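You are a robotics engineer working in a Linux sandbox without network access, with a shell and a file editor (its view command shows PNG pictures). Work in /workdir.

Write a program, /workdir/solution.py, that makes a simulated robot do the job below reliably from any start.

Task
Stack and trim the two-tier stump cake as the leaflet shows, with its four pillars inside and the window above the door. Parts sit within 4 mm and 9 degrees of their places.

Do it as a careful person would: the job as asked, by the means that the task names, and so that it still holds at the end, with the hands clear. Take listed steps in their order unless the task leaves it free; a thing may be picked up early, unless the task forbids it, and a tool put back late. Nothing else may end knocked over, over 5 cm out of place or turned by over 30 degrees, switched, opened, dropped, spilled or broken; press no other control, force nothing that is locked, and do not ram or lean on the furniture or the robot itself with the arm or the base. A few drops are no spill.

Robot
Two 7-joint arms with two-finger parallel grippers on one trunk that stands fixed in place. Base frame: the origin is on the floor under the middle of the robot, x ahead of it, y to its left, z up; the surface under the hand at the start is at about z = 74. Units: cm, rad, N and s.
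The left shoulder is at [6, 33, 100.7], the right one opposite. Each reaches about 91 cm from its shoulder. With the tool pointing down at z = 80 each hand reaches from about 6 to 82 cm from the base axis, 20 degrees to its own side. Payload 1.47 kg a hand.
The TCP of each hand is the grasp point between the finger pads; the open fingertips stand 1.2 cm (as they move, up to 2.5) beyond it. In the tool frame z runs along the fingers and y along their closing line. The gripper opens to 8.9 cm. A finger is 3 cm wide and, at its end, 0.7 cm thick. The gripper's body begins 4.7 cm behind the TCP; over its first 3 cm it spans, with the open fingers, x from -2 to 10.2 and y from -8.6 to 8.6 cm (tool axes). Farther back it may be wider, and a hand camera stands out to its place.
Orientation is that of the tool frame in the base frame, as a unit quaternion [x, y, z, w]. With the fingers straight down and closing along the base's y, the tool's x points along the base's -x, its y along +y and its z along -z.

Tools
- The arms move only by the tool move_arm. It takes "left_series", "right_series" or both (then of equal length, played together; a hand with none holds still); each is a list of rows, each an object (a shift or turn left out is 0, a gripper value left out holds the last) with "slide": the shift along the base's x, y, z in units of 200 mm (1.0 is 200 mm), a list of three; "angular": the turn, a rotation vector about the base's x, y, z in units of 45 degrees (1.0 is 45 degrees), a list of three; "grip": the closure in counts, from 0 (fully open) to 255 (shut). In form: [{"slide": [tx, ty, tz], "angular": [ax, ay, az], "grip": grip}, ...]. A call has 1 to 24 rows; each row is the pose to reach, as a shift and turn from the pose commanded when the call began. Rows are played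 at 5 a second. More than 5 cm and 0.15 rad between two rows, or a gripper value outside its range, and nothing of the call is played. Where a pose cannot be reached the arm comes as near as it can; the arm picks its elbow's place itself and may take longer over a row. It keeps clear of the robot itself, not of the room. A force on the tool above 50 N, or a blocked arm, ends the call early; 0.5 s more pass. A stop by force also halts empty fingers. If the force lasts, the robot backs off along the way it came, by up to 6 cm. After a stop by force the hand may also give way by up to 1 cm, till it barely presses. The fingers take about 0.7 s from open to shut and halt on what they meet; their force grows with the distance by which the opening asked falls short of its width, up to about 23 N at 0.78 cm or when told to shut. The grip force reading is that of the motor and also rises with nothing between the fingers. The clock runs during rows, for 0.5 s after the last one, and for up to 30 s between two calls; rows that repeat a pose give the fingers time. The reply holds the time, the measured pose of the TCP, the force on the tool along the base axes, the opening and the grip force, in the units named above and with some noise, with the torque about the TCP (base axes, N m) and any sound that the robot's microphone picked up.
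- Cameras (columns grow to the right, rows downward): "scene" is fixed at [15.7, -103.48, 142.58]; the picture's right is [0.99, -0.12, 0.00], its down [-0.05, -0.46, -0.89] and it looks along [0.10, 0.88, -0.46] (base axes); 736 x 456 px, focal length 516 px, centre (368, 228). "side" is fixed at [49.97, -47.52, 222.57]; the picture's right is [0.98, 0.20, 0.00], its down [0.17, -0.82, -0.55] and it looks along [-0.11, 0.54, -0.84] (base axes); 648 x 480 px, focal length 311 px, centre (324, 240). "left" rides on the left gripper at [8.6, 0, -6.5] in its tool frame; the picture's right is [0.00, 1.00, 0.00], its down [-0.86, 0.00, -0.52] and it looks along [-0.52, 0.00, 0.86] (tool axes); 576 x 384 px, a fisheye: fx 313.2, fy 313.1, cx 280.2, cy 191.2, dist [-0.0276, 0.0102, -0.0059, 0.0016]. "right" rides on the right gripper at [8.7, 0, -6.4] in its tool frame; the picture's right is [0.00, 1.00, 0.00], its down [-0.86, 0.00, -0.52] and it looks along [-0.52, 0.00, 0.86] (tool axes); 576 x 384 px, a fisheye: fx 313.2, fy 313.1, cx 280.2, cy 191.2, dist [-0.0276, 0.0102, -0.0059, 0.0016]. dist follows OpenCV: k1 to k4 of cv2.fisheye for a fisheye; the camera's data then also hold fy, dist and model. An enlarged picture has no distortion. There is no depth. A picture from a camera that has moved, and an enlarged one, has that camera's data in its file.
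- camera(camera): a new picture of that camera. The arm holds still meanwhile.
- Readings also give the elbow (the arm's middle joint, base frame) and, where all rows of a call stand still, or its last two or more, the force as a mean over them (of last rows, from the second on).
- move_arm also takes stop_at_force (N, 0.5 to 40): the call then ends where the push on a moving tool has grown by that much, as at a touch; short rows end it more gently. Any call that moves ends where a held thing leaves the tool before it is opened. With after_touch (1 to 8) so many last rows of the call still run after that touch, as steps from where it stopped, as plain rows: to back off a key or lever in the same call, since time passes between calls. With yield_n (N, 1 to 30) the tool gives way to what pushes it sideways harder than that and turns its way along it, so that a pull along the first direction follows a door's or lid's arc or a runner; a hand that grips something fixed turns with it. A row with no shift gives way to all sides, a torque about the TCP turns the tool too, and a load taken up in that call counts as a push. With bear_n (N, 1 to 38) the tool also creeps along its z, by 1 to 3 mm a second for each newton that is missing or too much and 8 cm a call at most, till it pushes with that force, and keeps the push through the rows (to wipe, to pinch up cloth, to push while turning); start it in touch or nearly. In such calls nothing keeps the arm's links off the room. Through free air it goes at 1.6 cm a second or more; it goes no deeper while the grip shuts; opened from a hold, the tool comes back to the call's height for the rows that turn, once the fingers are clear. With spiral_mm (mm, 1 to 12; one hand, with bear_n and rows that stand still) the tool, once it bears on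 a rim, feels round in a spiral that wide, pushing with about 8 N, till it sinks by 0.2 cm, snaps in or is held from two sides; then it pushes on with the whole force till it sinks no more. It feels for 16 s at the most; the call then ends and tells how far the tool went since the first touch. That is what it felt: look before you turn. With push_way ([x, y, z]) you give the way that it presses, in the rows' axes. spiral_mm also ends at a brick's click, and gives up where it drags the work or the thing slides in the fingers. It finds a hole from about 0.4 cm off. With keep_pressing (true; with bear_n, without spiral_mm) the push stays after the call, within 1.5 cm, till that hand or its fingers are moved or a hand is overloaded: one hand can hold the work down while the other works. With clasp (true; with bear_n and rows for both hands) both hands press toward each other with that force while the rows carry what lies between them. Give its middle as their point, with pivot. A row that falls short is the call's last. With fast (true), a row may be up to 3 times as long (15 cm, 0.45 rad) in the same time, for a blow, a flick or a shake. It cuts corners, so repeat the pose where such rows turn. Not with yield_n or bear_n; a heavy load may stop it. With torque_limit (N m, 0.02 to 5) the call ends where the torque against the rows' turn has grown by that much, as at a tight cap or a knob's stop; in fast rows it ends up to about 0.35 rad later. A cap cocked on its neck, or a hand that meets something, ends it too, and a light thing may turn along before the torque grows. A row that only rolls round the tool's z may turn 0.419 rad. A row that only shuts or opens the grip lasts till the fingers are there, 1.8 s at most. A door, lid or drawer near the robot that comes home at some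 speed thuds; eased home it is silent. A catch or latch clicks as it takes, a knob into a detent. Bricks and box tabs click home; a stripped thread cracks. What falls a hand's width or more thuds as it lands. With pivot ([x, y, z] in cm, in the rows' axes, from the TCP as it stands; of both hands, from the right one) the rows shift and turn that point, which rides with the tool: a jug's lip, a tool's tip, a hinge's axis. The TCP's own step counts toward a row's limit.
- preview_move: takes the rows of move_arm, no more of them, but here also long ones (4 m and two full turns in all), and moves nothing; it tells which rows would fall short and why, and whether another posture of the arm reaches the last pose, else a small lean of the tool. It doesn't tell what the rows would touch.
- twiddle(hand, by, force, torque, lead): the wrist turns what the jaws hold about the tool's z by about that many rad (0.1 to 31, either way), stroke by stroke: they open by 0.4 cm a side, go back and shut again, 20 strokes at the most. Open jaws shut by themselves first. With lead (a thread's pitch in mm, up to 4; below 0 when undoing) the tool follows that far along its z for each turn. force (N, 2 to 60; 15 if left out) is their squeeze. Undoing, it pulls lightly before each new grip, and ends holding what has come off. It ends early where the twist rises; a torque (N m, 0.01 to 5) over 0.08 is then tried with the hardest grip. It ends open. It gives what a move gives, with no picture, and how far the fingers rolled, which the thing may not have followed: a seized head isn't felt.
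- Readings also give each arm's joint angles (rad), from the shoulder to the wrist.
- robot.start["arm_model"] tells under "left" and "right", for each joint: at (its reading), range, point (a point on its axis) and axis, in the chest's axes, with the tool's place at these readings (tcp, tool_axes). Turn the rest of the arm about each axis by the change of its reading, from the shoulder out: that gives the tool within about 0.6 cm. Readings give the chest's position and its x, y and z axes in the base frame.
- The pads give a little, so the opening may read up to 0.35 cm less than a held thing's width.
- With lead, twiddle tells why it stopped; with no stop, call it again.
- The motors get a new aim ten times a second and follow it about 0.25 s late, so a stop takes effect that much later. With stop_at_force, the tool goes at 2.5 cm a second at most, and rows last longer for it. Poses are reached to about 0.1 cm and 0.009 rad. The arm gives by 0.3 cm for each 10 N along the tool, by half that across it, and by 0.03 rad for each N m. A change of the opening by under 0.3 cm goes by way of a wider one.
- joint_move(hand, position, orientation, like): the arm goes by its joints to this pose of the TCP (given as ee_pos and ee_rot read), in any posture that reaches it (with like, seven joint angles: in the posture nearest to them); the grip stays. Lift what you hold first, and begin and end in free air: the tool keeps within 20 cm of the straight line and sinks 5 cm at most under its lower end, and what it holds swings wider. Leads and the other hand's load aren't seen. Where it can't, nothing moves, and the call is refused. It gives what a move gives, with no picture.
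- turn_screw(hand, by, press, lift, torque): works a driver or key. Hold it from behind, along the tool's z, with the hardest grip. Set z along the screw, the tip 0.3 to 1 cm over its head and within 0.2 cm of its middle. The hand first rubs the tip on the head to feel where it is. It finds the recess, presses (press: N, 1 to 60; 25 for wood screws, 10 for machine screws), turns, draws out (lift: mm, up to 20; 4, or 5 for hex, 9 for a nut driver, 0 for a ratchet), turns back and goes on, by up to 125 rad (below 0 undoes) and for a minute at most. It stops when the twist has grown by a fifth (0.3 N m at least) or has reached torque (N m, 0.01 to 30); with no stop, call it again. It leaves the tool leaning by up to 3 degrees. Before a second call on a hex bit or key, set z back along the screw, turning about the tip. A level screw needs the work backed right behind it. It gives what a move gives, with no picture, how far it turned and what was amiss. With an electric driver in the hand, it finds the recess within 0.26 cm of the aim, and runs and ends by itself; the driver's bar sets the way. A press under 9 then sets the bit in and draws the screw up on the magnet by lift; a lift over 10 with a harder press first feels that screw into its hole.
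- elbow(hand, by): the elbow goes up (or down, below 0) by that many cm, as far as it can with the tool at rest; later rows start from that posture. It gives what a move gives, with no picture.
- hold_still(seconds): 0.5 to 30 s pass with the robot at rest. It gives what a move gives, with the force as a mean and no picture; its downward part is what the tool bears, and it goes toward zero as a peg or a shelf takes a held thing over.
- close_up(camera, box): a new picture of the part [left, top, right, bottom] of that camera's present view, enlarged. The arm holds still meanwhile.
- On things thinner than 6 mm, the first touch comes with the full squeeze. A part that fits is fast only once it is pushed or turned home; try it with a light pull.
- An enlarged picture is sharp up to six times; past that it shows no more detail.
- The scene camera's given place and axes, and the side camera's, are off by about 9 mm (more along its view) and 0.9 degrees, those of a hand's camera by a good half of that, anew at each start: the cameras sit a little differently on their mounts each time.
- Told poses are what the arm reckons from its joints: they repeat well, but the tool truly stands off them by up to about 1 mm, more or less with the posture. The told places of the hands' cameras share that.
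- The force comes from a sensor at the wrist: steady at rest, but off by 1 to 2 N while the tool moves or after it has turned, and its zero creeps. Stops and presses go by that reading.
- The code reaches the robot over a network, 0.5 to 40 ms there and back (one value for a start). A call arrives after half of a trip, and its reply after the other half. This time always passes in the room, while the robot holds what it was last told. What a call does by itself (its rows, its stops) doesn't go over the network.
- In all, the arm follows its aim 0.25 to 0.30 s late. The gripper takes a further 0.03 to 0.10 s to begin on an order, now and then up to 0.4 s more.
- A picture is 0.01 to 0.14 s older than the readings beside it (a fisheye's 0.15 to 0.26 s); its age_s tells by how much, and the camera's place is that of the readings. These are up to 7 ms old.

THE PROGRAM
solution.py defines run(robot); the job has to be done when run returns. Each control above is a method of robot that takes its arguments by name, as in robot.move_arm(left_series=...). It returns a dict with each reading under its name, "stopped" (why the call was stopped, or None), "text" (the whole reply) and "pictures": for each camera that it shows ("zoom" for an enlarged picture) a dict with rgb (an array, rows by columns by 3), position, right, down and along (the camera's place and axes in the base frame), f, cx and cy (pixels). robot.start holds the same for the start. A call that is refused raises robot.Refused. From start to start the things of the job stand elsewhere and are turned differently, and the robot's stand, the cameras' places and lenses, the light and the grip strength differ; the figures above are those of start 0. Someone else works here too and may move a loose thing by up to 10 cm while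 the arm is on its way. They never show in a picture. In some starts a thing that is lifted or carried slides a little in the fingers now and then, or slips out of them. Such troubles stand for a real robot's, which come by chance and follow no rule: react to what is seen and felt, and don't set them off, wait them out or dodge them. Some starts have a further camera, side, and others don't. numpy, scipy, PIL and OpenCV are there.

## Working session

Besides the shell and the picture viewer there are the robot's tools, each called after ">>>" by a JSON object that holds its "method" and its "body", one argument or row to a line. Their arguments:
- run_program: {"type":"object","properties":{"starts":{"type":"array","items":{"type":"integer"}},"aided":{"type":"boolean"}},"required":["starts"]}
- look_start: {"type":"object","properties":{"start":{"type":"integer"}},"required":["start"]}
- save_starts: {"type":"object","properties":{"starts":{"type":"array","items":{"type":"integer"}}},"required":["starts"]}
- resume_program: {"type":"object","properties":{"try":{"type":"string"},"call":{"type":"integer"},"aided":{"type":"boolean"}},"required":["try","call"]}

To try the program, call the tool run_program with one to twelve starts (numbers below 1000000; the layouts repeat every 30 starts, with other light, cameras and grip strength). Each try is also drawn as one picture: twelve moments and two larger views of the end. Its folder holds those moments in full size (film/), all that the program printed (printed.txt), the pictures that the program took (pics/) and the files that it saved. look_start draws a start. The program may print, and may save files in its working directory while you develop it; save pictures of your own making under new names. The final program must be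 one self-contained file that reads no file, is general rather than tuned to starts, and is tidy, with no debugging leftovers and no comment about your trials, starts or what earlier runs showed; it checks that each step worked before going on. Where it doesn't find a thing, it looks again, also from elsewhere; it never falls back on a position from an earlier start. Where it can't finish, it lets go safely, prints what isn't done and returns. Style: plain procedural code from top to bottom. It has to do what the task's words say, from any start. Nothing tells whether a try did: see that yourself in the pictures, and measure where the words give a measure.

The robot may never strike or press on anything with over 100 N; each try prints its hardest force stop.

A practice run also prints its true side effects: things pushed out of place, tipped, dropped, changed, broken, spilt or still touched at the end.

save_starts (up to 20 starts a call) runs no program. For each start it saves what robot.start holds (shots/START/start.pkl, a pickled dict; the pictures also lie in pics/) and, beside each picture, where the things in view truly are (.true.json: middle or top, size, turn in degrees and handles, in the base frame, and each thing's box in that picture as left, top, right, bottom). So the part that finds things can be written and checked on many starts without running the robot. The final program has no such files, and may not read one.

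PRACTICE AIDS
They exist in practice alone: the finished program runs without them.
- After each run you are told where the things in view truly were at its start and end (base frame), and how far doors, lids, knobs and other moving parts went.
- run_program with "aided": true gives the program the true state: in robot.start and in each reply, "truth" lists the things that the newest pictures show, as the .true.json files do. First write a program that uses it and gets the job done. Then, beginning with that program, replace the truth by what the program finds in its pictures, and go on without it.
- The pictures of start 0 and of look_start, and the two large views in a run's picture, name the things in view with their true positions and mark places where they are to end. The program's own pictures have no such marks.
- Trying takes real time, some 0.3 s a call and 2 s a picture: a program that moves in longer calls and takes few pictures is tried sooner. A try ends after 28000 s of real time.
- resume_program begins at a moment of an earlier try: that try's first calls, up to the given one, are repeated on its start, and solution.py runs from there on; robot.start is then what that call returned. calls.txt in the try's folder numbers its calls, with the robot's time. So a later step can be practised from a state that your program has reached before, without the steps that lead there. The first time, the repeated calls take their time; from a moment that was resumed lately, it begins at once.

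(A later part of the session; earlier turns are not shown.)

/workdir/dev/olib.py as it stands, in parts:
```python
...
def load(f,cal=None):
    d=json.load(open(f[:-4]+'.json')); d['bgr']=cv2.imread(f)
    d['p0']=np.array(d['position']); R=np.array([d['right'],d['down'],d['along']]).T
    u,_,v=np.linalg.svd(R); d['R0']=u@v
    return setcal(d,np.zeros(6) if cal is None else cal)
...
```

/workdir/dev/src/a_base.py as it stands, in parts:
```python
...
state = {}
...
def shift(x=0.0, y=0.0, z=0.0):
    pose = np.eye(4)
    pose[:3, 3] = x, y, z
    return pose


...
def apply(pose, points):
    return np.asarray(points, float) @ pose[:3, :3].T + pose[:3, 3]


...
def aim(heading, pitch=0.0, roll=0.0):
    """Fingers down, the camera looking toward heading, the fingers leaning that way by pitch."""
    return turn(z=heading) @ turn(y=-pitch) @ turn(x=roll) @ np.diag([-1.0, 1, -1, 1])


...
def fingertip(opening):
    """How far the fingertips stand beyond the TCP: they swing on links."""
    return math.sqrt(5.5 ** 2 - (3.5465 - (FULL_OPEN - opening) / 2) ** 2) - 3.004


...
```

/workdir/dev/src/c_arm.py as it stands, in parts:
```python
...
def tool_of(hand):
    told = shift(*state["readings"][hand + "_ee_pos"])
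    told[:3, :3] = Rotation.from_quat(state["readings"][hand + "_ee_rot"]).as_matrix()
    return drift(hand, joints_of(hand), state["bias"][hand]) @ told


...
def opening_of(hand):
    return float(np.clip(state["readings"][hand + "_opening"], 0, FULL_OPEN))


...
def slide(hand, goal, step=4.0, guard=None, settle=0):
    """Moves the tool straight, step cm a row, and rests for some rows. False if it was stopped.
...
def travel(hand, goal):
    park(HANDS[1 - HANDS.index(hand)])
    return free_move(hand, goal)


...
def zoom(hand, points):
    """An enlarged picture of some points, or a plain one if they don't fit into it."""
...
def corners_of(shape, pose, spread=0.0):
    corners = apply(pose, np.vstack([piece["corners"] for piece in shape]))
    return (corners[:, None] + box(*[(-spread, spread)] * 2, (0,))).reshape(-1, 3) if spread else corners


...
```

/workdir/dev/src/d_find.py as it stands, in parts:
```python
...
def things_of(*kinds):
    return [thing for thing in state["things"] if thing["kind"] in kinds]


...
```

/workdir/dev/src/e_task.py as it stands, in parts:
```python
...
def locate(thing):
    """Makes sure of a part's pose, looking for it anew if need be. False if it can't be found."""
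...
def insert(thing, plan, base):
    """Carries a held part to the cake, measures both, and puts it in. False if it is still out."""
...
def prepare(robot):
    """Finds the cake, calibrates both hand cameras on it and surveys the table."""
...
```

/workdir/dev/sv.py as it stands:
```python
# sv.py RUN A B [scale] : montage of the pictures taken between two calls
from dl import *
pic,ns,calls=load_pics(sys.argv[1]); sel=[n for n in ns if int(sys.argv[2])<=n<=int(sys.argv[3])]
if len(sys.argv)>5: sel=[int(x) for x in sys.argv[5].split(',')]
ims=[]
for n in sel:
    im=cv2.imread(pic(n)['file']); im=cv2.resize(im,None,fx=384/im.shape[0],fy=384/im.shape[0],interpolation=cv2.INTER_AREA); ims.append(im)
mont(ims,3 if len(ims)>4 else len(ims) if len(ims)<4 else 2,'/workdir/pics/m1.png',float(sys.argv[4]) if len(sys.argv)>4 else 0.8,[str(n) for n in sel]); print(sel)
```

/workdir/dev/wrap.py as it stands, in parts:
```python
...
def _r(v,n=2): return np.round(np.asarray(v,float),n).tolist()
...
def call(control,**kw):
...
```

```bash
cd /workdir/dev; cat src/c_arm.py | sed -n 100,310p
```

```text
    return clearance(np.vstack(balls), bodies, np.repeat([6.5] * 4 + [7.0, 5.0, 4.5, 4.5, 4.5], len(tools)))


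def carried_skin(hand):
    """Points on a hand as it is now, and on what it holds, in the tool's frame."""
    held = [apply(thing["held"][1], skin(piece, 1.0)) for thing in load_of(hand) for piece in thing["shape"]]
    return np.vstack([hand_skin(opening_of(hand))] + held)


def between(start, end, spacing=2.0):
    """Poses along the straight move from one pose to another."""
    move, spin = end[:3, 3] - start[:3, 3], turn_of(end @ inv(start))
    count = max(1, math.ceil(norm(move) / spacing), math.ceil(norm(spin) / spacing / 4))
    return [shift(*(start[:3, 3] + move * k / count)) @ turn(*(spin * k / count)) @ shift(*-start[:3, 3]) @ start
            for k in range(count + 1)]


def all_clear(poses, points, bodies, margin):
    return all(clearance(apply(pose, points), bodies, enough=margin) >= margin for pose in poses)


def play(hand, rows, **options):
    """Plays rows of (shift, turn) from the present pose. False if a touch or anything else stopped them."""
    rows = [dict(slide=(move / 20).tolist(), angular=(spin / 45).tolist()) for move, spin in rows]
    try:
        return not call("move_arm", **{hand + "_series": rows}, **options)["stopped"]
    except state["robot"].Refused:
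        return False


def slide(hand, goal, step=4.0, guard=None, settle=0):
    """Moves the tool straight, step cm a row, and rests for some rows. False if it was stopped.

    With guard, it stops where it meets that force.
    """
    here = tool_of(hand)
    move, spin = goal[:3, 3] - here[:3, 3], turn_of(goal @ inv(here))
    count = max(1, math.ceil(norm(move) / step), math.ceil(norm(spin) / 7))
    for done in range(0, count, 20):
        shares = [k / count for k in range(1, min(20, count - done) + 1)]
        shares += shares[-1:] * (settle if done + 20 >= count else 0)
        if not play(hand, [(move * share, spin * share) for share in shares], **({"stop_at_force": guard} if guard else {})):
            return False
    return True


def set_opening(hand, opening):
    call("move_arm", **{hand + "_series": [{"grip": round(255 * (1 - np.clip(opening / FULL_OPEN, 0, 1)))}] * 2})


def load_of(hand):
    return [thing for thing in state["things"] if thing["held"] and thing["held"][0] == hand]


def arrived(hand, goal):
    error = inv(goal) @ tool_of(hand)
    return norm(error[:3, 3]) < 0.4 and norm(turn_of(error)) < 2


def ways_out(hand, pose, joints, points, bodies):
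    """The (length, pose, joints) of free places above a pose, some nearer the middle of the arm's reach."""
    outward, margin = pose[:2, 3] - state["arm"][hand]["points"][0, :2], min(1.5, clearance(apply(pose, points), bodies) - 0.3)
    inward = outward / norm(outward) * np.clip(45 - norm(outward), -14, 9)
    moves = [(0, 0, 6), (0, 0, 12), (*inward / 2, 8), (0, 0, 19), (*inward, 19)]
    ends = [shift(*move) @ pose for move in moves]
    return [(0, pose, joints)] + [(norm(move), end, angles) for move, end, angles, cost
                                  in zip(moves, ends, *postures(hand, ends, joints))
                                  if cost < np.inf and all_clear(between(pose, end), points, bodies, margin)]


def stations(hand, first, last, length, angle):
    """Joint angles and tool poses on the way between two postures, at most length and angle apart."""
    path = np.linspace(first, last, 200)
    poses = forward(hand, path)[0]
    progress = np.cumsum(np.maximum(norm(np.diff(poses[:, :3, 3], axis=0), axis=1) / length,
                                    norm(turn_of(poses[1:] @ inv(poses[:-1])), axis=1) / angle))
    marks = np.linspace(0, progress[-1], math.floor(progress[-1]) + 2)[1:]
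    picks = 1 + np.searchsorted(progress, marks).clip(0, 198)
    return path[picks], poses[picks]


def glide(hand, first, last):
    """Leads the tool gently along the path that it takes between two postures."""
    poses = stations(hand, first, last, 2.5, 6)[1]
    for done in range(0, len(poses), 24):
        here = tool_of(hand)
        if not play(hand, [(pose[:3, 3] - here[:3, 3], turn_of(pose @ inv(here))) for pose in poses[done:done + 24]]):
            return False
    return True


def swing(hand, first, last):
    """Takes the arm by its joints between two postures, in hops so short that it keeps to that path."""
    for joints, pose in zip(*stations(hand, first, last, 32, 150)):
        try:
            if call("joint_move", hand=hand, position=pose[:3, 3].tolist(), like=joints.tolist(),
                    orientation=Rotation.from_matrix(pose[:3, :3]).as_quat().tolist())["stopped"]:
                return False
        except state["robot"].Refused:
            return glide(hand, joints_of(hand), last)
    return True


def free_move(hand, goal):
    """Takes the hand to a pose through free air, lifting it on the way as needed. False if it isn't there."""
    here, points, step = tool_of(hand), carried_skin(hand), 2.0 if load_of(hand) else 4.0
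    bodies = obstacles() + placed(PALM, tool_of(HANDS[1 - HANDS.index(hand)]))
    margin = min([1.5] + [clearance(apply(pose, points), bodies) - 0.3 for pose in (here, goal)])
    (joints,), (cost,) = postures(hand, [goal])
    if cost == np.inf:
        return False
    if abs(joints - joints_of(hand)).max() < 0.4 and all_clear(between(here, goal, 1.0), points, bodies, margin):
        if not slide(hand, goal, step, settle=2):
            return False
        if arrived(hand, goal):
            return True
    routes = itertools.product(ways_out(hand, tool_of(hand), joints_of(hand), points, bodies),
                               ways_out(hand, goal, joints, points, bodies))
    for (rise, up, first), (_, down, last) in sorted(routes, key=lambda route: route[0][0] + route[1][0]):
        path = np.linspace(first, last, 3 + int(abs(first - last).max() / 0.07))
        if arm_clearance(hand, path, bodies) > 1 and all_clear(forward(hand, path)[0], points, bodies, 2.5):
            return ((not rise or slide(hand, up, step)) and (glide if load_of(hand) else swing)(hand, first, last)
                    and norm((tool_of(hand) - down)[:3, 3]) < 2 and slide(hand, goal, step, settle=2) and arrived(hand, goal))
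    return False


def park(hand):
    """Takes an idle hand up to its own side, out of the other's way."""
    side = 1 if hand == "left" else -1
    spots = [shift(33, 50 * side, 112) @ aim(heading) for heading in (-40 * side, -90 * side, 180, 90 * side)]
    if norm(tool_of(hand)[:3, 3] - spots[0][:3, 3]) > 3:
        roll = abs(postures(hand, spots)[0][:, 6] - joints_of(hand)[6])
        any(free_move(hand, spots[k]) for k in np.argsort(roll))


def travel(hand, goal):
    park(HANDS[1 - HANDS.index(hand)])
    return free_move(hand, goal)


# ---------------------------------------------------------------- looking with a hand camera

def snap(hand):
    return read_picture(hand, call("camera", camera=hand)["pictures"][hand])


def zoom(hand, points):
    """An enlarged picture of some points, or a plain one if they don't fit into it."""
    view = dict(state["first"][hand], pose=tool_of(hand) @ LENS @ state["mount"][hand])
    size = np.array(view["rgb"].shape[1::-1])
    pixels = project(view, points).clip(0, size)
    side = max(96, np.ptp(pixels, axis=0).max() + 24)
    if side > size[1] - 20:
        return snap(hand)
    corner = ((pixels.min(0) + pixels.max(0) - side) / 2).clip(0, size - side)
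    reply = call("close_up", camera=hand, box=[int(v) for v in np.r_[corner, corner + side]])
    return read_picture(hand, reply["pictures"]["zoom"])


def corners_of(shape, pose, spread=0.0):
    corners = apply(pose, np.vstack([piece["corners"] for piece in shape]))
    return (corners[:, None] + box(*[(-spread, spread)] * 2, (0,))).reshape(-1, 3) if spread else corners


def viewpoint(target, distance, heading, pitch, roll=0.0, off=19.0):
    """The tool pose that shows a point from a distance, off degrees from the way the fingers point."""
    sight = np.array([-math.sin(math.radians(off)), 0, math.cos(math.radians(off))])
    return shift(*target) @ aim(heading, pitch, roll) @ shift(*(-distance * sight - LENS[:3, 3]))


def go_to_best(hands, choices):
    """Takes a hand to the cheapest of some (cost, pose) choices that is in free air. Returns that hand."""
    ranked, bodies = [], obstacles()
    for hand in hands:
        joints, costs = postures(hand, [pose for _, pose in choices])
        costs += 0.5 * abs(joints - joints_of(hand)).max(1) + [cost for cost, _ in choices]
        ranked += [(costs[k], hand, k, joints[k]) for k in np.flatnonzero(costs < np.inf)]
    tries = 0
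    for _, hand, k, joints in sorted(ranked, key=lambda entry: entry[0]):
        if all_clear([choices[k][1]], carried_skin(hand), bodies, 3) and arm_clearance(hand, joints, bodies) > 2:
            if travel(hand, choices[k][1]):
                return hand
            tries += 1
            if tries == 6:
                break
    return None


def view(hands, points, earlier=(), skip=(), like=None):
    """An enlarged picture of some points, from a free side that adds to the earlier pictures of them.

    With like, a hand that is turned as in that pose is preferred.
    """
    middle, bodies, choices = (points.min(0) + points.max(0)) / 2, obstacles(*skip), []
    nearest = max(19, 3 * norm(points - middle, axis=1).max())
    sights = [(middle - pic["pose"][:3, 3]) / norm(middle - pic["pose"][:3, 3]) for pic in earlier]
    probes = points[::max(1, len(points) // 24)]
    loads = [thing for thing in state["things"] if thing["held"]]
    for heading, pitch, farther in itertools.product(range(0, 360, 30), (-15, 5, 22), (0, 8, 16)):
        pose = viewpoint(middle, nearest + farther, heading, pitch, off=11 if loads else 19)
        eye = apply(pose, LENS[:3, 3])
        lengths = norm(probes - eye, axis=1)
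        load = [body for thing in loads for body in placed(thing["shape"], pose @ thing["held"][1])]
        pic = dict(state["first"][hands[0]], pose=pose @ LENS)
        hidden = np.mean((cast(bodies + load, eye, (probes - eye) / lengths[:, None])[1] < lengths - 1.5)
                         | ~within(pic, project(pic, probes), 12))
        apart = min([norm((middle - eye) / norm(middle - eye) - sight) for sight in sights], default=1)
        turned = 0 if like is None else norm(turn_of(pose @ inv(like))) / 25
        choices.append((8 * hidden + 6 * max(0, 0.7 - apart) + farther / 12 + abs(pitch - 5) / 30 + turned, pose))
    hand = go_to_best(hands, choices)
    return zoom(hand, points) if hand else None
```

```bash
cd /workdir/dev; python3 - <<'EOF'
import glob,re,pickle,numpy as np
for f in sorted(glob.glob('/workdir/runs/0[12][0-9]*/log.txt')):
    run=f.split('/')[3]
    if int(run[:3])<15: continue
    L=open(f).read().split('\n')
    i=next((k for k,l in enumerate(L) if 'fit_part === tier' in l),None)
    if i is None: continue
    j=next((k for k in range(i+1,len(L)) if 'fit_part ===' in L[k]),len(L))
    S=L[i:j]
    if any('INJECTED drop' in l for l in S): continue
    g=[l for l in S if 'grasp -> True' in l]
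    if not g: continue
    n=int(g[0].split()[0])
    m=re.search(r'open (\S+) gf (\S+)',g[0]); 
    fits=[re.sub(r'\s+',' ',l.split('measure_held')[1]) for l in S if 'fit measure_held' in l]
    calls,_=pickle.load(open(f[:-7]+'calls.pkl','rb'))
    h='right'; 
    R=[c[2] for c in calls[n-1:n+8] if isinstance(c[2],dict) and 'right_opening' in c[2]]
    stop=[l for l in S[:S.index(g[0])] if 'stop touch 2.5' in l]
    print(run.replace('_start','_'),m.group(1),m.group(2),'T' if stop else '-','open',' '.join('%.2f'%r[h+'_opening'] for r in R[2:6:3]),'gf',' '.join('%.0f'%r[h+'_grip_force'] for r in R[2:6:3]),fits[0][2:].replace(',','') if fits else None)
EOF
```

```text
015_0 8.32 12.4 - open 8.32 8.32 gf 12 12 -0.02 0.09 -0.1 -0.1 -0.4 0.2] sup 0.99
015_1 8.32 12.2 - open 8.32 8.32 gf 12 12 0.02 -0.0 -0.06 0.0 -0.5 0.3] sup 0.97
015_11 8.25 18.0 - open 8.25 8.25 gf 16 17 0.03 -0.03 -0.03 0.1 -0.2 -0.4] sup 0.99
015_14 8.44 13.6 - open 8.41 8.41 gf 13 13 -0.07 -0.04 -0.08 -0.1 -0.2 0.2] sup 0.81
015_17 8.36 12.2 - open 8.32 8.32 gf 12 11 0.06 0.02 -0.05 0.2 0.1 -1.1] sup 0.98
015_19 8.31 15.4 T open 8.31 8.31 gf 14 14 0.02 -0.02 -0.06 0.1 -0.2 0.3] sup 0.86
015_2 8.40 15.0 T open 8.36 8.36 gf 15 14 -0.04 -0.03 -0.08 -0.1 -0.3 0.2] sup 0.86
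015_3 8.28 17.4 - open 8.25 8.25 gf 17 16 -0.05 0.09 -0.01 -0.4 -0.3 -0.2] sup 0.70
015_4 8.40 15.3 T open 8.36 8.36 gf 15 15 -0.12 0.11 -0.07 0.3 -0.2 -0.1] sup 0.79
015_7 8.36 15.4 - open 8.32 8.32 gf 15 15 -0.01 0.04 -0.04 -0.4 0.0 1.4] sup 0.81
016_3 8.25 18.2 - open 8.25 8.25 gf 16 17 0.03 0.04 -0.05 0.1 0.0 0.1] sup 0.96
017_5 8.45 12.4 T open 8.40 8.40 gf 12 12 -0.06 -0.07 -0.06 -0.1 -0.3 0.7] sup 0.83
017_7 8.32 13.1 - open 8.28 8.28 gf 12 12 -0.03 -0.12 -0.05 0.1 -0.4 0.1] sup 0.87
017_8 8.36 15.6 - open 8.36 8.32 gf 15 13 -0.01 0.06 0.0 -0.2 0.2 0.1] sup 0.73
017_9 8.33 12.2 T open 8.33 8.33 gf 12 12 -0.14 0.04 -0.03 -0.2 -0.3 0.3] sup 0.91
020_30 8.32 16.9 - open 8.32 8.29 gf 16 16 0.07 -0.0 0.06 -0.0 0.0 -0.1] sup 0.90
020_31 8.28 15.6 - open 8.28 8.28 gf 16 15 -0.01 -0.09 -0.06 0.2 -0.2 0.2] sup 0.86
020_32 8.39 15.6 T open 8.35 8.35 gf 15 15 -0.01 0.17 -0.02 0.1 -0.3 -1.1] sup 0.89
020_33 8.32 14.2 - open 8.28 8.28 gf 14 14 -0.08 0.07 -0.06 0.1 -0.4 -1.2] sup 0.95
020_34 8.42 15.5 - open 8.35 8.35 gf 15 15 -0.11 0.11 -0.05 0.1 -0.4 -0.4] sup 0.89
020_40 8.28 14.8 - open 8.28 8.28 gf 14 14 -0.05 0.05 -0.03 -0.2 -0.1 -0.3] sup 0.83
020_41 8.36 12.2 - open 8.32 8.32 gf 12 11 0.01 0.09 -0.01 0.2 -0.2 -0.9] sup 0.98
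020_42 8.32 12.3 T open 8.29 8.29 gf 12 12 -0.04 -0.02 -0.03 -0.1 -0.0 0.2] sup 0.41
020_43 8.31 11.8 - open 8.27 8.27 gf 12 12 0.06 -0.06 -0.04 0.0 0.0 0.3] sup 0.98
020_44 8.36 15.4 T open 8.32 8.32 gf 14 15 -0.07 0.0 -0.01 -0.0 -0.1 -0.1] sup 0.87
020_45 8.30 14.5 T open 8.30 8.30 gf 14 14 0.0 -0.11 -0.05 -0.1 -0.3 0.4] sup 0.96
020_46 8.35 13.3 - open 8.33 8.33 gf 13 13 -0.02 -0.04 -0.03 -0.1 -0.1 0.1] sup 0.44
021_35 8.36 15.7 - open 8.36 8.32 gf 15 16 -0.1 0.09 0.02 -0.0 -0.4 -0.6] sup 0.74
021_37 8.32 15.2 - open 8.28 8.28 gf 15 14 -0.13 -0.09 -0.07 -0.4 -0.4 0.8] sup 0.71
021_47 8.28 14.7 - open 8.23 8.23 gf 14 14 0.03 -0.01 -0.0 -0.3 -0.1 -0.1] sup 0.44
021_48 8.28 15.9 T open 8.28 8.28 gf 15 15 -0.01 -0.02 -0.01 -0.1 -0.1 0.1] sup 0.35
021_49 8.32 15.0 - open 8.28 8.28 gf 15 15 -0.02 -0.11 -0.07 -0.0 -0.2 1.1] sup 0.99
021_60 8.28 14.6 - open 8.28 8.28 gf 14 14 -0.11 -0.07 -0.04 0.0 -0.3 0.7] sup 0.87
022_61 8.33 15.7 - open 8.30 8.30 gf 14 15 -0.06 0.01 -0.06 0.1 -0.4 0.6] sup 0.95
022_62 8.36 15.7 - open 8.32 8.32 gf 15 14 -0.11 -0.11 -0.02 -0.1 -0.1 1.0] sup 0.85
022_64 8.32 14.7 - open 8.32 8.32 gf 12 12 -0.14 0.05 -0.07 -0.3 -0.3 -0.5] sup 0.69
022_65 8.36 15.3 - open 8.36 8.36 gf 14 14 -0.03 -0.12 -0.06 0.0 -0.4 0.7] sup 0.87
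022_66 8.32 15.0 - open 8.28 8.28 gf 14 15 -0.12 0.08 -0.06 -0.1 -0.4 -0.2] sup 0.85
022_67 8.28 15.2 - open 8.28 8.28 gf 15 15 -0.0 0.02 0.01 0.1 -0.0 -0.6] sup 0.95
022_68 8.36 17.2 - open 8.32 8.32 gf 17 17 -0.06 -0.11 -0.07 -0.1 -0.3 0.7] sup 0.84
022_69 8.36 15.7 - open 8.36 7.85 gf 15 0 None
022_76 8.32 12.6 - open 8.27 8.27 gf 12 12 0.05 0.09 0.03 0.0 -0.1 -0.1] sup 0.93
022_77 8.32 14.8 - open 8.28 8.28 gf 14 14 -0.12 0.04 0.02 0.3 -0.5 -0.2] sup 0.59
022_78 8.28 14.9 - open 8.28 8.28 gf 14 14 -0.09 0.1 -0.02 0.0 -0.1 -0.8] sup 0.97
022_79 8.41 15.3 - open 8.35 8.35 gf 15 15 -0.03 0.06 -0.04 0.2 -0.3 -0.6] sup 0.88
```

```bash
cd /workdir/dev; for r in 020_start42 020_start46 021_start47 021_start48 022_start77; do echo "== $r"; awk '/fit_part === tier/{p=1;next} /fit_part ===/{p=0} p' ../runs/$r/log.txt | grep "grasp ->\|measure_held\|stop\|sits ->\|plan_for" | sed 's/  */ /g; s/,//g' | cut -c1-150 | head -14; done; ls *.py | tr '\n' ' '; cat resume.sh
```

```text
== 020_start42
 193 328 plan_for -> right fam0 c0.4 final True w8.9 pick [55.61 -31.22 82.13] h148.2 t179.3 put [43.17 -10.08 88.45] h53.6 t180.0
 202 346 stop touch 2.5 [54.99 -30.96 82.19] F [0.1 0.1 0.0]
 203 348 grasp -> True open 8.32 gf 12.3 at [56.94 -32.12 78.02] h-91.5 t0.7 ERR [-0.14 -0.14 0.07] yaw -91/-91 tilt 1/0
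 211 360 fit measure_held [-0.04 -0.02 -0.03 -0.1 -0.0 0.2] sup 0.41
 211 360 fit measure_held+ [-0.13 0.05 -0.27 0.3 14.0 -2.0] sup 0.78
 211 360 fit measure_held+ [-0.35 0.03 -0.01 0.4 1.5 -2.3] sup 0.41
 211 360 fit measure_held+ [-0.2 0.01 -0.15 0.7 3.6 -3.4] sup 0.64
 211 360 fit measure_held+ [0.03 -0.07 -0.12 0.5 7.0 -0.1] sup 0.51
 211 360 fit measure_held+ [-0.07 0.02 -0.02 0.0 3.4 -0.7] sup 0.40
 211 360 fit measure_held+ [0.49 0.07 -0.51 -0.1 13.9 -0.3] sup 0.83
 211 360 measure_held -> True ERR [0.07 -0.05 0.05] yaw 175/172 tilt 14/15
 214 366 stop touch 2.5 [43.59 -9.47 88.89] F [-0.5 0.0 -2.6]
 216 367 fit measure_held [-0.04 -0.01 -0.03 0.1 0.1 -0.0] sup 0.46
 216 367 fit measure_held+ [-0.0 -0.01 -0.15 -0.4 4.2 -0.2] sup 0.78
== 020_start46
 186 289 plan_for -> right fam2 c1.6 final True w8.9 pick [62.31 -21.79 82.23] h157.5 t179.8 put [60.16 8.71 88.53] h-177.8 t180.0
 196 308 grasp -> True open 8.35 gf 13.3 at [63.77 -22.41 78.13] h-112.5 t0.6 ERR [-0.1 0.08 0.18] yaw -112/-112 tilt 1/0
 204 320 fit measure_held [-0.02 -0.04 -0.03 -0.1 -0.1 0.1] sup 0.44
 204 320 fit measure_held+ [-0.24 0.13 -0.05 0.2 -0.1 -2.7] sup 0.91
 204 320 measure_held -> True ERR [-0.13 -0.0 0.2] yaw -85/-85 tilt 0/1
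 208 327 stop touch 3 [60.0 8.65 88.85] F [0.2 0.0 -2.3]
 212 331 sits -> home [0.01 0.08 0.07 -0.3 0.0 -0.2] ERR [0.06 0.09 0.1] yaw -88/-88 tilt 0/0
== 021_start47
 341 566 plan_for -> right fam2 c0.4 final True w8.9 pick [57.61 -36.27 79.13] h61.2 t179.3 put [54.21 3.78 88.48] h-178.6 t180.0
 350 582 grasp -> True open 8.28 gf 14.7 at [56.8 -37.74 74.99] h151.2 t1.0 ERR [-0.12 -0.08 0.04] yaw 151/151 tilt 1/0
 358 595 fit measure_held [0.03 -0.01 -0.0 -0.3 -0.1 -0.1] sup 0.44
 358 595 fit measure_held+ [0.33 -0.09 -0.16 0.0 -0.7 0.0] sup 0.97
 358 595 measure_held -> True ERR [-0.22 -0.22 0.15] yaw -89/-89 tilt 0/1
 362 602 stop touch 3 [54.48 3.92 88.71] F [-0.1 -0.1 -2.0]
 364 605 stop touch 3 [54.4 3.96 88.71] F [0.1 0.2 -2.0]
 366 607 stop touch 3 [54.47 3.92 88.69] F [0.1 0.0 -2.8]
 368 610 stop touch 3 [54.38 3.97 88.69] F [-0.3 0.2 -2.2]
 370 612 stop touch 3 [54.6 3.91 88.78] F [-0.5 0.1 -2.7]
 374 617 sits -> home [-0.01 -0.09 0.16 -0.3 -0.0 0.2] ERR [-0.18 -0.13 0.14] yaw -88/-88 tilt 0/0
== 021_start48
 455 782 plan_for -> right fam1 c0.4 final True w8.9 pick [55.76 -22.92 82.0] h160.6 t178.5 put [49.27 12.88 88.47] h164.2 t180.0
 464 800 stop touch 2.5 [55.68 -22.83 82.11] F [-0.8 0.0 0.3]
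 465 802 grasp -> True open 8.28 gf 15.9 at [57.28 -23.51 77.9] h-94.8 t1.2 ERR [-0.04 0.14 -0.05] yaw -95/-95 tilt 1/0
 475 816 fit measure_held [-0.01 -0.02 -0.01 -0.1 -0.1 0.1] sup 0.35
 475 816 fit measure_held+ [-0.06 0.03 -0.17 -0.4 -3.1 -3.6] sup 0.82
 475 816 fit measure_held+ [-0.28 0.02 -0.04 0.3 -4.7 2.4] sup 0.58
 475 816 fit measure_held+ [-0.35 -0.02 -0.09 -0.1 -3.9 0.0] sup 0.59
 475 816 fit measure_held+ [0.06 0.03 -0.21 -0.9 4.6 -1.8] sup 0.80
 475 816 fit measure_held+ [0.02 0.04 0.17 0.0 -0.8 -1.0] sup 0.38
 475 816 fit measure_held+ [0.42 0.06 -0.28 -0.7 1.1 -0.1] sup 0.87
 475 816 measure_held -> True ERR [-0.13 0.22 0.18] yaw -86/-88 tilt 3/1
 479 823 stop touch 3 [52.57 6.03 88.75] F [-0.8 0.3 -2.4]
 481 826 stop touch 3 [52.57 6.07 88.77] F [-0.3 0.2 -1.9]
 483 828 stop touch 3 [52.71 6.01 88.97] F [-1.7 2.4 -2.6]
== 022_start77
 175 277 plan_for -> right fam2 c0.4 final True w8.9 pick [58.03 -36.02 79.12] h61.6 t179.3 put [54.46 4.19 88.48] h-178.2 t180.0
 184 294 grasp -> True open 8.32 gf 14.8 at [57.21 -37.51 74.99] h151.6 t1.0 ERR [0.19 0.05 0.04] yaw 152/151 tilt 1/0
 192 307 fit measure_held [-0.12 0.04 0.02 0.3 -0.5 -0.2] sup 0.59
 192 307 fit measure_held+ [-0.12 -0.03 -0.11 0.0 -0.5 -1.0] sup 0.96
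 192 307 measure_held -> True ERR [-0.05 0.11 0.15] yaw -87/-88 tilt 0/1
 196 314 stop touch 3 [54.29 4.14 88.63] F [-0.2 -0.3 -2.7]
 200 318 sits -> home [-0.02 0.06 0.09 -0.1 -0.1 0.7] ERR [0.09 0.08 0.08] yaw -87/-88 tilt 0/0
dl.py e1.py e2.py e3.py e4.py e5.py e6.py e7.py ed.py kin.py mont.py olib.py refine.py replay.py show.py st1.py sv.py t1.py t10.py t11.py t12.py t13.py t14.py t15.py t16.py t17.py t18.py t19.py t2.py t20.py t21.py t22.py t23.py t24.py t25.py t26.py t27.py t3.py t30.py t31.py t32.py t33.py t34.py t35.py t36.py t37.py t38.py t39.py t4.py t40.py t41.py t42.py t43.py t5.py t6.py t7.py t8.py t9.py truth.py wrap.py x1.py x2.py x3.py x4.py x5.py x_drop.py x_drop2.py x_mix.py x_only9.py xlib.py #!/bin/bash
# resume.sh STATEFILE [extra.py]
cd /workdir/dev
cat src/*.py wrap.py > ../solution.py; echo "_L['resume']='$(realpath $1)'" >> ../solution.py; [ -n "$2" ] && cat $2 >> ../solution.py
python3 -m py_compile ../solution.py && wc -l ../solution.py
```

```bash
cd /workdir/dev; grep -l -i "tier" x*.py; for f in $(grep -l -i "tier" x[0-9].py); do echo "#### $f"; cat $f | cut -c1-170 | head -40; done; ls ../runs | head -40 | tr '\n' ' '; sed -n 262,277p src/e_task.py
```

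```text
x1.py
x2.py
x3.py
x4.py
x5.py
x_mix.py
#### x1.py
def run(robot):
    init(robot); S.truth=robot.start['truth']
    try:
        C=np.array(truth('large stump tier')[0]['centre']); top=C+[0,0,5.1]
        goto('left',[35,50,108])
        for yaw,pitch,dist,up in [(0,-25,26,5),(0,10,26,5),(-80,-10,26,5),(-150,-15,26,5),(-80,-25,24,10)]:
            p,R=view('right',top,dist,yaw,pitch,0,up); r=goto('right',p,R); print(S.last['right_joint angles'])
            snap('right'); zoom('right',top,11)
        goto('right',[30,-5,105],tool(0,0))
        for a,z in [(0,77.5),(47,80),(70,79)]:
            t=C+[-10*math.cos(math.radians(a)),-10*math.sin(math.radians(a)),z-79.1]
            p,R=view('right',t,18,a,20,0,15); r=goto('right',p,R); print(p,S.last['right_joint angles'])
            snap('right'); zoom('right',t,2.5)
        goto('right',[40,-30,105],tool(0,0))
        T=np.array(truth('small stump tier')[0]['centre'])
        for yaw,pitch,dist,up in [(0,-25,24,5),(0,20,22,20),(40,25,22,20)]:
            p,R=view('right',T+[0,0,1],dist,yaw,pitch,0,up); r=goto('right',p,R); print(p,S.last['right_joint angles'])
            zoom('right',T,7)
        goto('right',[35,-35,100],tool(0,0))
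        F=np.array(min(truth('fungus'),key=lambda t:abs(t['centre'][1]+41))['centre'])
        for yaw,pitch,dist,up in [(0,-25,18,5),(0,15,18,15),(-70,15,18,15)]:
            p,R=view('right',F,dist,yaw,pitch,0,up); r=goto('right',p,R); print(p,S.last['right_joint angles'])
            zoom('right',F,4)
    finally: finish()
#### x2.py
def run(robot):
    init(robot); S.truth=robot.start['truth']
    try:
        C=np.array(truth('large stump tier')[0]['centre']); top=C+[0,0,5.1]
        jgo('left',[35,50,108],tool(0))
        for h,sg in(('right',1),('left',-1)):
            for yaw,pitch,dist,up,roll in [(0,-25,26,5,0),(0,15,24,5,0),(90,10,24,5,0),(90,-30,24,5,0),(-80,-10,26,5,0),(-150,-15,26,5,0),(0,-15,20,10,30),(0,-15,20,10,-3
                p,R=view(h,top,dist,yaw*sg,pitch,roll,up)
                if jgo(h,p,R): zoom(h,top,11); print(' pic',len(LOG))
            snap(h)
            if h=='right':
                jgo('right',[35,-45,108],tool(0))
        for nm,k in(('door',0),('toadstool',1)):
            F=np.array(truth(nm)[k]['centre']); y0=truth(nm)[k]['yaw']; print(nm,F,y0)
            for yaw,pitch,dist,up in [(0,-25,20,5),(0,20,20,15),(-70,20,20,15),(70,20,20,15),(-150,10,22,15),(140,10,22,15)]:
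                p,R=view('left',F,dist,yaw,pitch,0,up); p[2]=max(p[2],87 if abs(yaw)>100 else 80)
                goto('left',S.cmd['left'][0]+[0,0,12])
                if jgo('left',p+[0,0,12],R):
                    goto('left',p,hold=2); zoom('left',F,4.5); print(' pic',len(LOG))
        goto('left',S.cmd['left'][0]+[0,0,12])
        F=np.mean([t['centre'] for t in truth('candle')],0)+[2,0,0]
        for yaw,pitch,dist,up in [(0,-25,26,5),(0,20,26,15),(-50,10,26,15)]:
            p,R=view('left',F,dist,yaw,pitch,0,up)
            if jgo('left',p,R): zoom('left',F,12); zoom('left',F,5); print(' pic',len(LOG))
    finally: finish()
#### x3.py
def rep(tag,h):
    print(tag,S.last[h+'_ee_pos'],'F',S.last[h+'_wrist_force'],'T',S.last[h+'_ft_torque'],'o',S.last[h+'_opening'],S.last[h+'_grip_force'],S.last['stopped'],[l for l in L
def LAST(): return S.text
_call=call
def call(name,**kw):
    r=_call(name,**kw); S.text=r['text']
    if 'truth' in r: S.truth=r['truth']
    return r
def cnt(w): return int(np.clip(255*(1-w/8.88),0,255))
def run(robot):
    init(robot); S.truth=robot.start['truth']
    try:
        C=np.array(truth('large stump tier')[0]['centre']); top=C+[0,0,5.1]; Rz=rv([0,0,math.radians(-92)])
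        P=[np.array(t['centre']) for t in truth('pillar')]; T=np.array(truth('small stump tier')[0]['centre'])
        jgo('left',[35,50,108],tool(0))
        for a,z,pit in [(2,77.5,20),(2,77.5,-5),(50,80,20),(50,80,-5),(72,78,20),(72,78,-5),(-46,80,20),(-46,80,-5)]:
            t=C+Rz@[10*math.sin(math.radians(a)),-10*math.cos(math.radians(a)),z-79.1]
            p,R=view('right',t,20,a-2,pit,0,15)
            if pit==20:
                goto('right',S.cmd['right'][0]*[1,1,0]+[0,0,98]); jgo('right',[p[0],p[1],98],R)
            goto('right',p,R,hold=3); zoom('right',t,3); rep('slot','right')
        goto('right',S.cmd['right'][0]*[1,1,0]+[0,0,100])
        jgo('right',[42,-12,106],tool(-90))
        g=np.array([42,-12,114.])
        p,R=view('left',g,42,-90,59,0,5); jgo('left',p,R)
        zoom('left',g,15)
        for c in (60,120,180,220,255):
            goto('right',grip=c,hold=4); rep('grip %d'%c,'right')
            if c in(120,255): zoom('right',S.cmd['right'][0],7)
        goto('right',grip=0,hold=4)
        jgo('right',[42,-12,106],tool(-180)); zoom('left',g,15)
        goto('right',grip=170,hold=4); zoom('left',g,15)
        goto('right',grip=0,hold=4)
        jgo('right',[35,-45,108],tool(-30))
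        for i,(hx,hy) in enumerate([(2.1,4.2),(-2.1,4.2),(2.1,0),(-2.1,0)]):
            h='left'; p=P[i]
            jgo(h,[p[0],p[1],98],tool(-88))
            goto(h,[p[0],p[1],83.6+0.3],grip=cnt(4.5),hold=2); rep('down',h)
            if i==0: snap(h)
            goto(h,grip=255,hold=4); rep('shut',h)
#### x4.py
def rep(tag,h):
    print(tag,S.last[h+'_ee_pos'],'F',S.last[h+'_wrist_force'],'o',S.last[h+'_opening'],bool(S.last['stopped']))
_call=call
def call(name,**kw):
    r=_call(name,**kw); S.text=r['text']
    if 'truth' in r: S.truth=r['truth']
    return r
def run(robot):
    init(robot); S.truth=robot.start['truth']
    try:
        C=np.array(truth('large stump tier')[0]['centre']); top=C+[0,0,5.1]; Rz=rv([0,0,math.radians(-92)])
        T=np.array(truth('small stump tier')[0]['centre'])
        jgo('left',[35,50,108],tool(0))
        F=np.array([38.4,-51.8,74.7])
        for yaw,pitch,dist,up in [(0,-25,18,5),(-40,25,22,22),(-100,30,22,25),(-150,15,20,15),(150,5,20,15),(70,10,20,15)]:
            p,R=view('right',F,dist,yaw,pitch,0,up)
            goto('right',S.cmd['right'][0]*[1,1,0]+[0,0,98])
            if jgo('right',[p[0],p[1],98],R):
                goto('right',p,hold=3); zoom('right',F,3.6); rep('f','right')
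        goto('right',S.cmd['right'][0]*[1,1,0]+[0,0,98])
        h='right'; R=tool(-40); u=R[:,0]
        jgo(h,T*[1,1,0]+u*5+[0,0,98],R)
        goto(h,T*[1,1,0]+u*4.5+[0,0,82.3])
        goto(h,T*[1,1,0]+u*2.4+[0,0,82.3],step=.3,stop_at_force=3,hold=2)
        goto(h,grip=255,hold=4); rep('shut',h)
        goto(h,S.cmd[h][0]+[0,0,3],hold=3); snap(h); zoom(h,S.cmd[h][0]-u*2.4,7); print(truth('small stump tier'))
        goto(h,S.cmd[h][0]*[1,1,0]+[0,0,112]); goto(h,[42,-15,114],hold=3); snap(h); print(truth('small stump tier'))
        g=S.cmd[h][0]-u*2.4+[0,0,-4.5]
        for yaw,pitch in[(-80,75),(-100,88)]:
            p,R=view('left',g,28,yaw,pitch,0,5); 
            if jgo('left',p,R): zoom('left',g,7); print(truth('small stump tier'))
        jgo('left',[35,40,108],tool(-30))
        h='left'; goto(h,grip=255,hold=3)
        jgo(h,C+[0,13,20],tool(-90,20)); goto(h,C+[0,12.5,4],hold=3); snap(h)
        for d in np.arange(11.4,9.6,-.15):
            goto(h,C+[0,d,4],hold=2); rep('push',h)
            if abs(S.last['left_wrist_force'][1])>1.5: snap(h); print(truth('large stump tier')[0]['centre'])
    finally: finish()
#### x5.py
def _show(tag,h):
    r=state['readings']; print(tag,r['time_s'],r[h+'_ee_pos'],'op',r[h+'_opening'],'gf',r[h+'_grip_force'],'F',r[h+'_wrist_force'],r[h+'_ft_torque'])
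def _run0(robot):
    prepare(robot)
    cake,tier=things_of('cake')[0],things_of('tier')[0]
    locate(tier); plan=plan_for(tier,cake['pose']@TIER_SEAT); h,grip=plan['hand'],plan['grip']
    C=tier['pose']@grip['tool']@shift(-2.4)   # centred, tips at 2.8
    travel(h,C@shift(3.2,0,-7))
    slide(h,C@shift(3.2,0,-3.0),step=0.5,guard=4); _show('in',h)
    for k in range(1,8):
        slide(h,C@shift(3.2-k*0.4,0,-3+k*4/7),step=0.2,guard=8,settle=1); _show('diag %d'%k,h)
    zoom(h,corners_of(tier['shape'],tier['pose'],0.5))
    t0=tool_of(h)
    set_opening(h,8.2); _show('close',h)
    call('hold_still',seconds=2); _show('  ',h)
    tier['held']=(h,inv(tool_of(h))@tier['pose'])
    lift(h); _show('lifted',h)
    measure_held(tier,grip)
    print(travel(h,shift(50,-18,114)@inv(shift(*tool_of(h)[:3,3]))@tool_of(h))); _show('up',h)
    measure_held(tier,grip)
    T=tool_of(h)@tier['held'][1]; print('tier',_ps(T))
    for hd,pitch in((-90,90),(-60,80),(-110,85)):
        P=viewpoint(T[:3,3],25,hd,pitch,off=25)
        ok=free_move('left',P); print(ok,_ps(P))
        if ok:
            zoom('left',corners_of(tier['shape'],T,0.5)); zoom('left',apply(T,lathe([(3.5,-1),(3.5,0)])))
    call('hold_still',seconds=20); _show('end',h)
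    measure_held(tier,grip)
002_start0 003_start0 004_start1 005_start1 006_start1 007_start1 008_start1 009_start1 009_start2 009_start4 010_start4 011_start4 012_start1 012_start2 012_start4 012_start5 013_start4 014_start5 015_start0 015_start1 015_start11 015_start14 015_start17 015_start19 015_start2 015_start3 015_start4 015_start7 016_start3 016_start5 016_start6 016_start7 017_start5 017_start7 017_start8 017_start9 018_start9 019_start9 020_start30 020_start31     if grip["lead"]:
        slide(hand, tool @ shift(grip["lead"]), step=0.7)
    slide(hand, tool @ shift(grip["lead"], 0, -HOVER), step=1.5, settle=2)


def grasp(thing, hand, grip):
    """Measures a part once more from just above and grips it."""
    state["busy"] = hand
    if not travel(hand, thing["pose"] @ grip["tool"] @ shift(grip["lead"], 0, -HOVER)):
        return False
    set_opening(hand, grip["opening"])
    pic = zoom(hand, corners_of(thing["shape"], thing["pose"], 1.0))
    sigma = (0.4, 0.4, 0.02, 1.5, 1.5, 0.1) if thing["base"] else (0.3, 0.3, 0.03, 0.5, 0.5, 2)
    starts = [(x, y, 0, 0, 0, 0) for x, y in ((0.8, 0), (-0.8, 0), (0, 0.8), (0, -0.8))]
    pose, support = best_fit([pic], thing["shape"], thing["pose"], sigma, neighbours(thing),
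                             upright_axes(thing, thing["pose"]), starts)
```

```bash
cd /workdir/dev; ls ../runs/022_start69/state_*; cat > x_tier.py <<'EOF'
def _tt(h):
    r=call('camera',camera=h); T=r['truth']; T=T['things'] if isinstance(T,dict) else T
    t=[t for t in T if 'small' in t['name']]
    return t[0] if t else None
def _run0(robot):
    prepare(robot)
    cake,tier=things_of('cake')[0],things_of('tier')[0]
    locate(tier); h='right'; R=lambda: state['readings']
    for heading in (270,285,300,90,255,240,0):
        t=_tt(h)
        if t: tier['pose']=shift(t['centre'][0]-tier['pose'][0,3],t['centre'][1]-tier['pose'][1,3])@tier['pose']
        C=tier['pose']@shift(z=2.8)@aim(heading)@shift(z=-fingertip(8.5))
        if not travel(h,C@shift(3.9,0,-7)): print(heading,'no travel'); continue
        slide(h,C@shift(3.9),step=0.7,guard=4)
        out=[]
        for off in (2.4,1.7,1.3,0.9,0.5,0.0):
            ok=slide(h,C@shift(off),step=0.15,guard=3.5,settle=2)
            F=np.array(R()[h+'_wrist_force'])@C[:3,:3]
            out.append('%.1f%s F%.1f,%.1f o%.2f'%((inv(C)@tool_of(h))[0,3],'' if ok else '!',F[0],F[1],opening_of(h)))
        t=_tt(h); print(heading,' | '.join(out),'moved',_r(apply(inv(C),t['centre'])[:2]),t['yaw'])
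        zoom(h,corners_of(tier['shape'],tier['pose'],0.5))
        slide(h,C@shift(3.9),step=0.3,guard=5); slide(h,C@shift(3.9,0,-8),step=1.5)
EOF
./resume.sh ../runs/022_start69/state_0169.pkl x_tier.py; grep -n "" ../runs/022_start69/calls.txt | sed -n 165,175p | cut -c1-100
```

```text
../runs/022_start69/state_0065.pkl
../runs/022_start69/state_0093.pkl
../runs/022_start69/state_0119.pkl
../runs/022_start69/state_0145.pkl
../runs/022_start69/state_0169.pkl
1937 ../solution.py
165:165 265.4 s move_arm
166:166 267.4 s move_arm
167:167 269.0 s move_arm
168:168 271.0 s move_arm
169:169 271.0 s close_up
170:170 272.8 s joint_move
171:171 274.1 s joint_move
172:172 275.3 s move_arm
173:173 276.7 s joint_move
174:174 277.9 s joint_move
175:175 279.1 s move_arm
```

>>> {"method": "resume_program", "body": {
  "try": "022_start69",
  "call": 169,
  "aided": true
}}

```text
start 69: the program ran to its end; ended at 422 s after 92 calls; force stops 0; side effects: none; picture: runs/023_start69/film.png
truly, at the start (base frame, cm): large stump tier middle [59.0, 9.9, 79.1], turned -96.0 degrees; cake pillar middle [63.5, 50.8, 79.1], turned -86.0 degrees; cake pillar middle [63.9, 45.6, 79.1], turned -86.0 degrees; cake pillar middle [64.2, 40.4, 79.1], turned -86.0 degrees; cake pillar middle [64.6, 35.2, 79.1], turned -86.0 degrees; small stump tier middle [60.0, -20.3, 80.6], turned -72.0 degrees; beeswax candle middle [58.2, 45.6, 78.2], turned -86.0 degrees; beeswax candle middle [58.5, 41.6, 78.2], turned -86.0 degrees; beeswax candle middle [58.8, 37.6, 78.2], turned -86.0 degrees; marzipan toadstool middle [70.3, 27.4, 75.0], turned 94.0 degrees; marzipan toadstool middle [75.0, 43.0, 75.0], turned -108.0 degrees; marzipan shelf fungus middle [46.1,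 -38.3, 74.7], turned -41.0 degrees; marzipan shelf fungus middle [38.8, 4.9, 74.7], turned -88.0 degrees; marzipan shelf fungus middle [57.3, -36.9, 74.7], turned 178.0 degrees; marzipan fairy door middle [39.7, 15.9, 76.6], turned -176.0 degrees; marble marzipan board middle [47.2, -18.5, 74.4], turned -90.0 degrees
truly, at the end (base frame, cm): large stump tier middle [59.0, 9.9, 79.1], turned -96.0 degrees; cake pillar middle [63.3, 11.5, 79.8], turned -69.0 degrees; cake pillar middle [62.8, 7.3, 79.8], turned -110.0 degrees; cake pillar middle [59.1, 12.0, 79.8], turned -126.0 degrees; cake pillar middle [58.6, 7.8, 79.8], turned -167.0 degrees; small stump tier middle [57.2, -21.3, 80.6], turned -73.0 degrees; beeswax candle middle [58.2, 45.6, 78.2], turned -86.0 degrees; beeswax candle middle [58.5, 41.6, 78.2], turned -86.0 degrees; beeswax candle middle [58.8, 37.6, 78.2], turned -86.0 degrees; marzipan toadstool middle [70.3, 27.4, 75.0], turned 94.0 degrees; marzipan toadstool middle [75.0, 43.0, 75.0], turned -108.0 degrees; marzipan shelf fungus middle [46.1, -38.3, 74.7], turned -41.0 degrees; marzipan shelf fungus middle [38.8, 4.9, 74.7], turned -88.0 degrees; marzipan shelf fungus middle [57.3, -36.9, 74.7], turned 178.0 degrees; marzipan fairy door middle [39.7, 15.9, 76.6], turned -176.0 degrees; pastry ring middle [57.4, -21.2, 76.0], turned -73.0 degrees
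270 2.5 F-0.2,-0.9 o8.88 | 1.6 F0.0,-0.1 o8.88 | 1.3 F0.2,0.1 o8.88 | 0.9 F-0.2,0.2 o8.88 | 0.5 F0.1,0.0 o8.88 | -0.0 F-0.0,0.1 o8.88 moved [-0.08, -0.03] -71.0
285 2.4 F0.3,-0.1 o8.88 | 1.7 F0.3,-0.1 o8.88 | 1.3 F0.8,-1.3 o8.88 | 0.9 F1.0,-0.5 o8.88 | 0.5 F-0.1,1.0 o8.88 | 0.0 F0.7,-0.0 o8.88 moved [-1.6, -0.09] -71.0
300 2.5 F0.1,0.1 o8.88 | 1.7 F0.0,0.0 o8.88 | 1.3 F-0.1,-0.0 o8.88 | 0.8 F0.3,0.3 o8.88 | 0.5 F0.1,-0.8 o8.88 | -0.0 F0.1,0.2 o8.88 moved [-0.06, -0.06] -72.0
90 no travel
255 2.4 F-0.0,0.2 o8.88 | 1.8 F1.0,0.5 o8.88 | 1.2 F0.5,-0.3 o8.88 | 1.0 F0.5,-0.2 o8.88 | 0.5 F0.6,0.0 o8.88 | 0.1! F-0.4,0.8 o8.88 moved [-1.59, 0.01] -72.0
240 2.4 F-0.3,0.1 o8.88 | 1.7 F-0.2,0.2 o8.88 | 1.3 F0.2,0.1 o8.88 | 1.0 F-0.3,0.5 o8.88 | 0.5 F0.1,0.4 o8.88 | 0.0 F-0.0,-0.2 o8.88 moved [0.01, -0.0] -72.0
0 2.4 F-0.0,0.0 o8.88 | 1.7 F-0.1,0.1 o8.88 | 1.3 F-0.0,0.1 o8.88 | 0.8 F-0.2,-0.2 o8.88 | 0.5 F0.0,0.3 o8.88 | 0.0 F-0.0,0.1 o8.88 moved [-0.1, -0.02] -73.0
calls 92 sim 422 real 337 robot 121 flags 1 ['free_move -> FAILED right to [54.94, -22.31, 89.16] h-161.8 ']
```

```bash
cd /workdir/dev; python3 - <<'EOF'
import glob,re
H=[h for h in range(0,360,15) if abs(abs((h+90)%360-180)-79)>35]; print(H)
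rows={}
for f in sorted(glob.glob('/workdir/runs/0[12][0-9]*/log.txt')):
    run=f.split('/')[3]
    if not 15<=int(run[:3])<=22: continue
    L=open(f).read().split('\n')
    i=next((k for k,l in enumerate(L) if 'fit_part === tier' in l),None)
    if i is None: continue
    j=next((k for k in range(i+1,len(L)) if 'fit_part ===' in L[k]),len(L)); S=L[i:j]
    g=next((k for k,l in enumerate(S) if 'grasp -> True' in l),None)
    if g is None: continue
    p=[l for l in S[:g] if 'plan_for' in l][-1]
    th=float(re.search(r'pick \[.*?\] h(\S+)',p).group(1)); ph=float(re.search(r'at \[.*?\] h(\S+)',S[g]).group(1))
    hd=round(((th-ph-180)%360)/15)*15
    m=re.search(r'open (\S+) gf (\S+)',S[g]); T='T' if any('stop touch 2.5' in l for l in S[:g]) else ''
    rows.setdefault(hd,[]).append('%s/%.0f%s'%(m.group(1),float(m.group(2)),T))
for k in sorted(rows): print(k,' '.join(rows[k]))
EOF
python3 sv.py 023_start69 0 0 0.7 $(python3 - <<'EOF'
import sys; sys.path.insert(0,'/workdir/dev'); sys.argv=['x']
import pickle
c,_=pickle.load(open('/workdir/runs/023_start69/calls.pkl','rb'))
print(','.join([str(k+1) for k,x in enumerate(c) if x[0]=='close_up'][:4]))
EOF
)
```

```text
[60, 75, 90, 105, 120, 210, 225, 240, 255, 270, 285, 300, 315, 330]
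60 8.25/18 8.28/17 8.25/18 8.32/14 8.36/12 8.32/12T 8.31/12 8.32/15 8.28/15
75 8.44/14 8.31/15T 8.40/15T 8.45/12T 8.36/16 8.42/16 8.36/15T 8.36/16 8.28/16T 8.32/15 8.36/15 8.36/17 8.41/15
90 8.36/12 8.35/13 8.28/15 8.32/13 8.32/15
105 8.40/15T 8.33/12T 8.39/16T 8.36/16 8.36/16
210 8.32/13 8.28/15 8.30/14T 8.32/13T 8.32/15 8.28/15
240 8.32/12
255 8.36/15 8.32/17
270 8.32/15
330 8.32/12 8.28/16 8.28/15 8.33/16
[7, 10, 22, 35]
```

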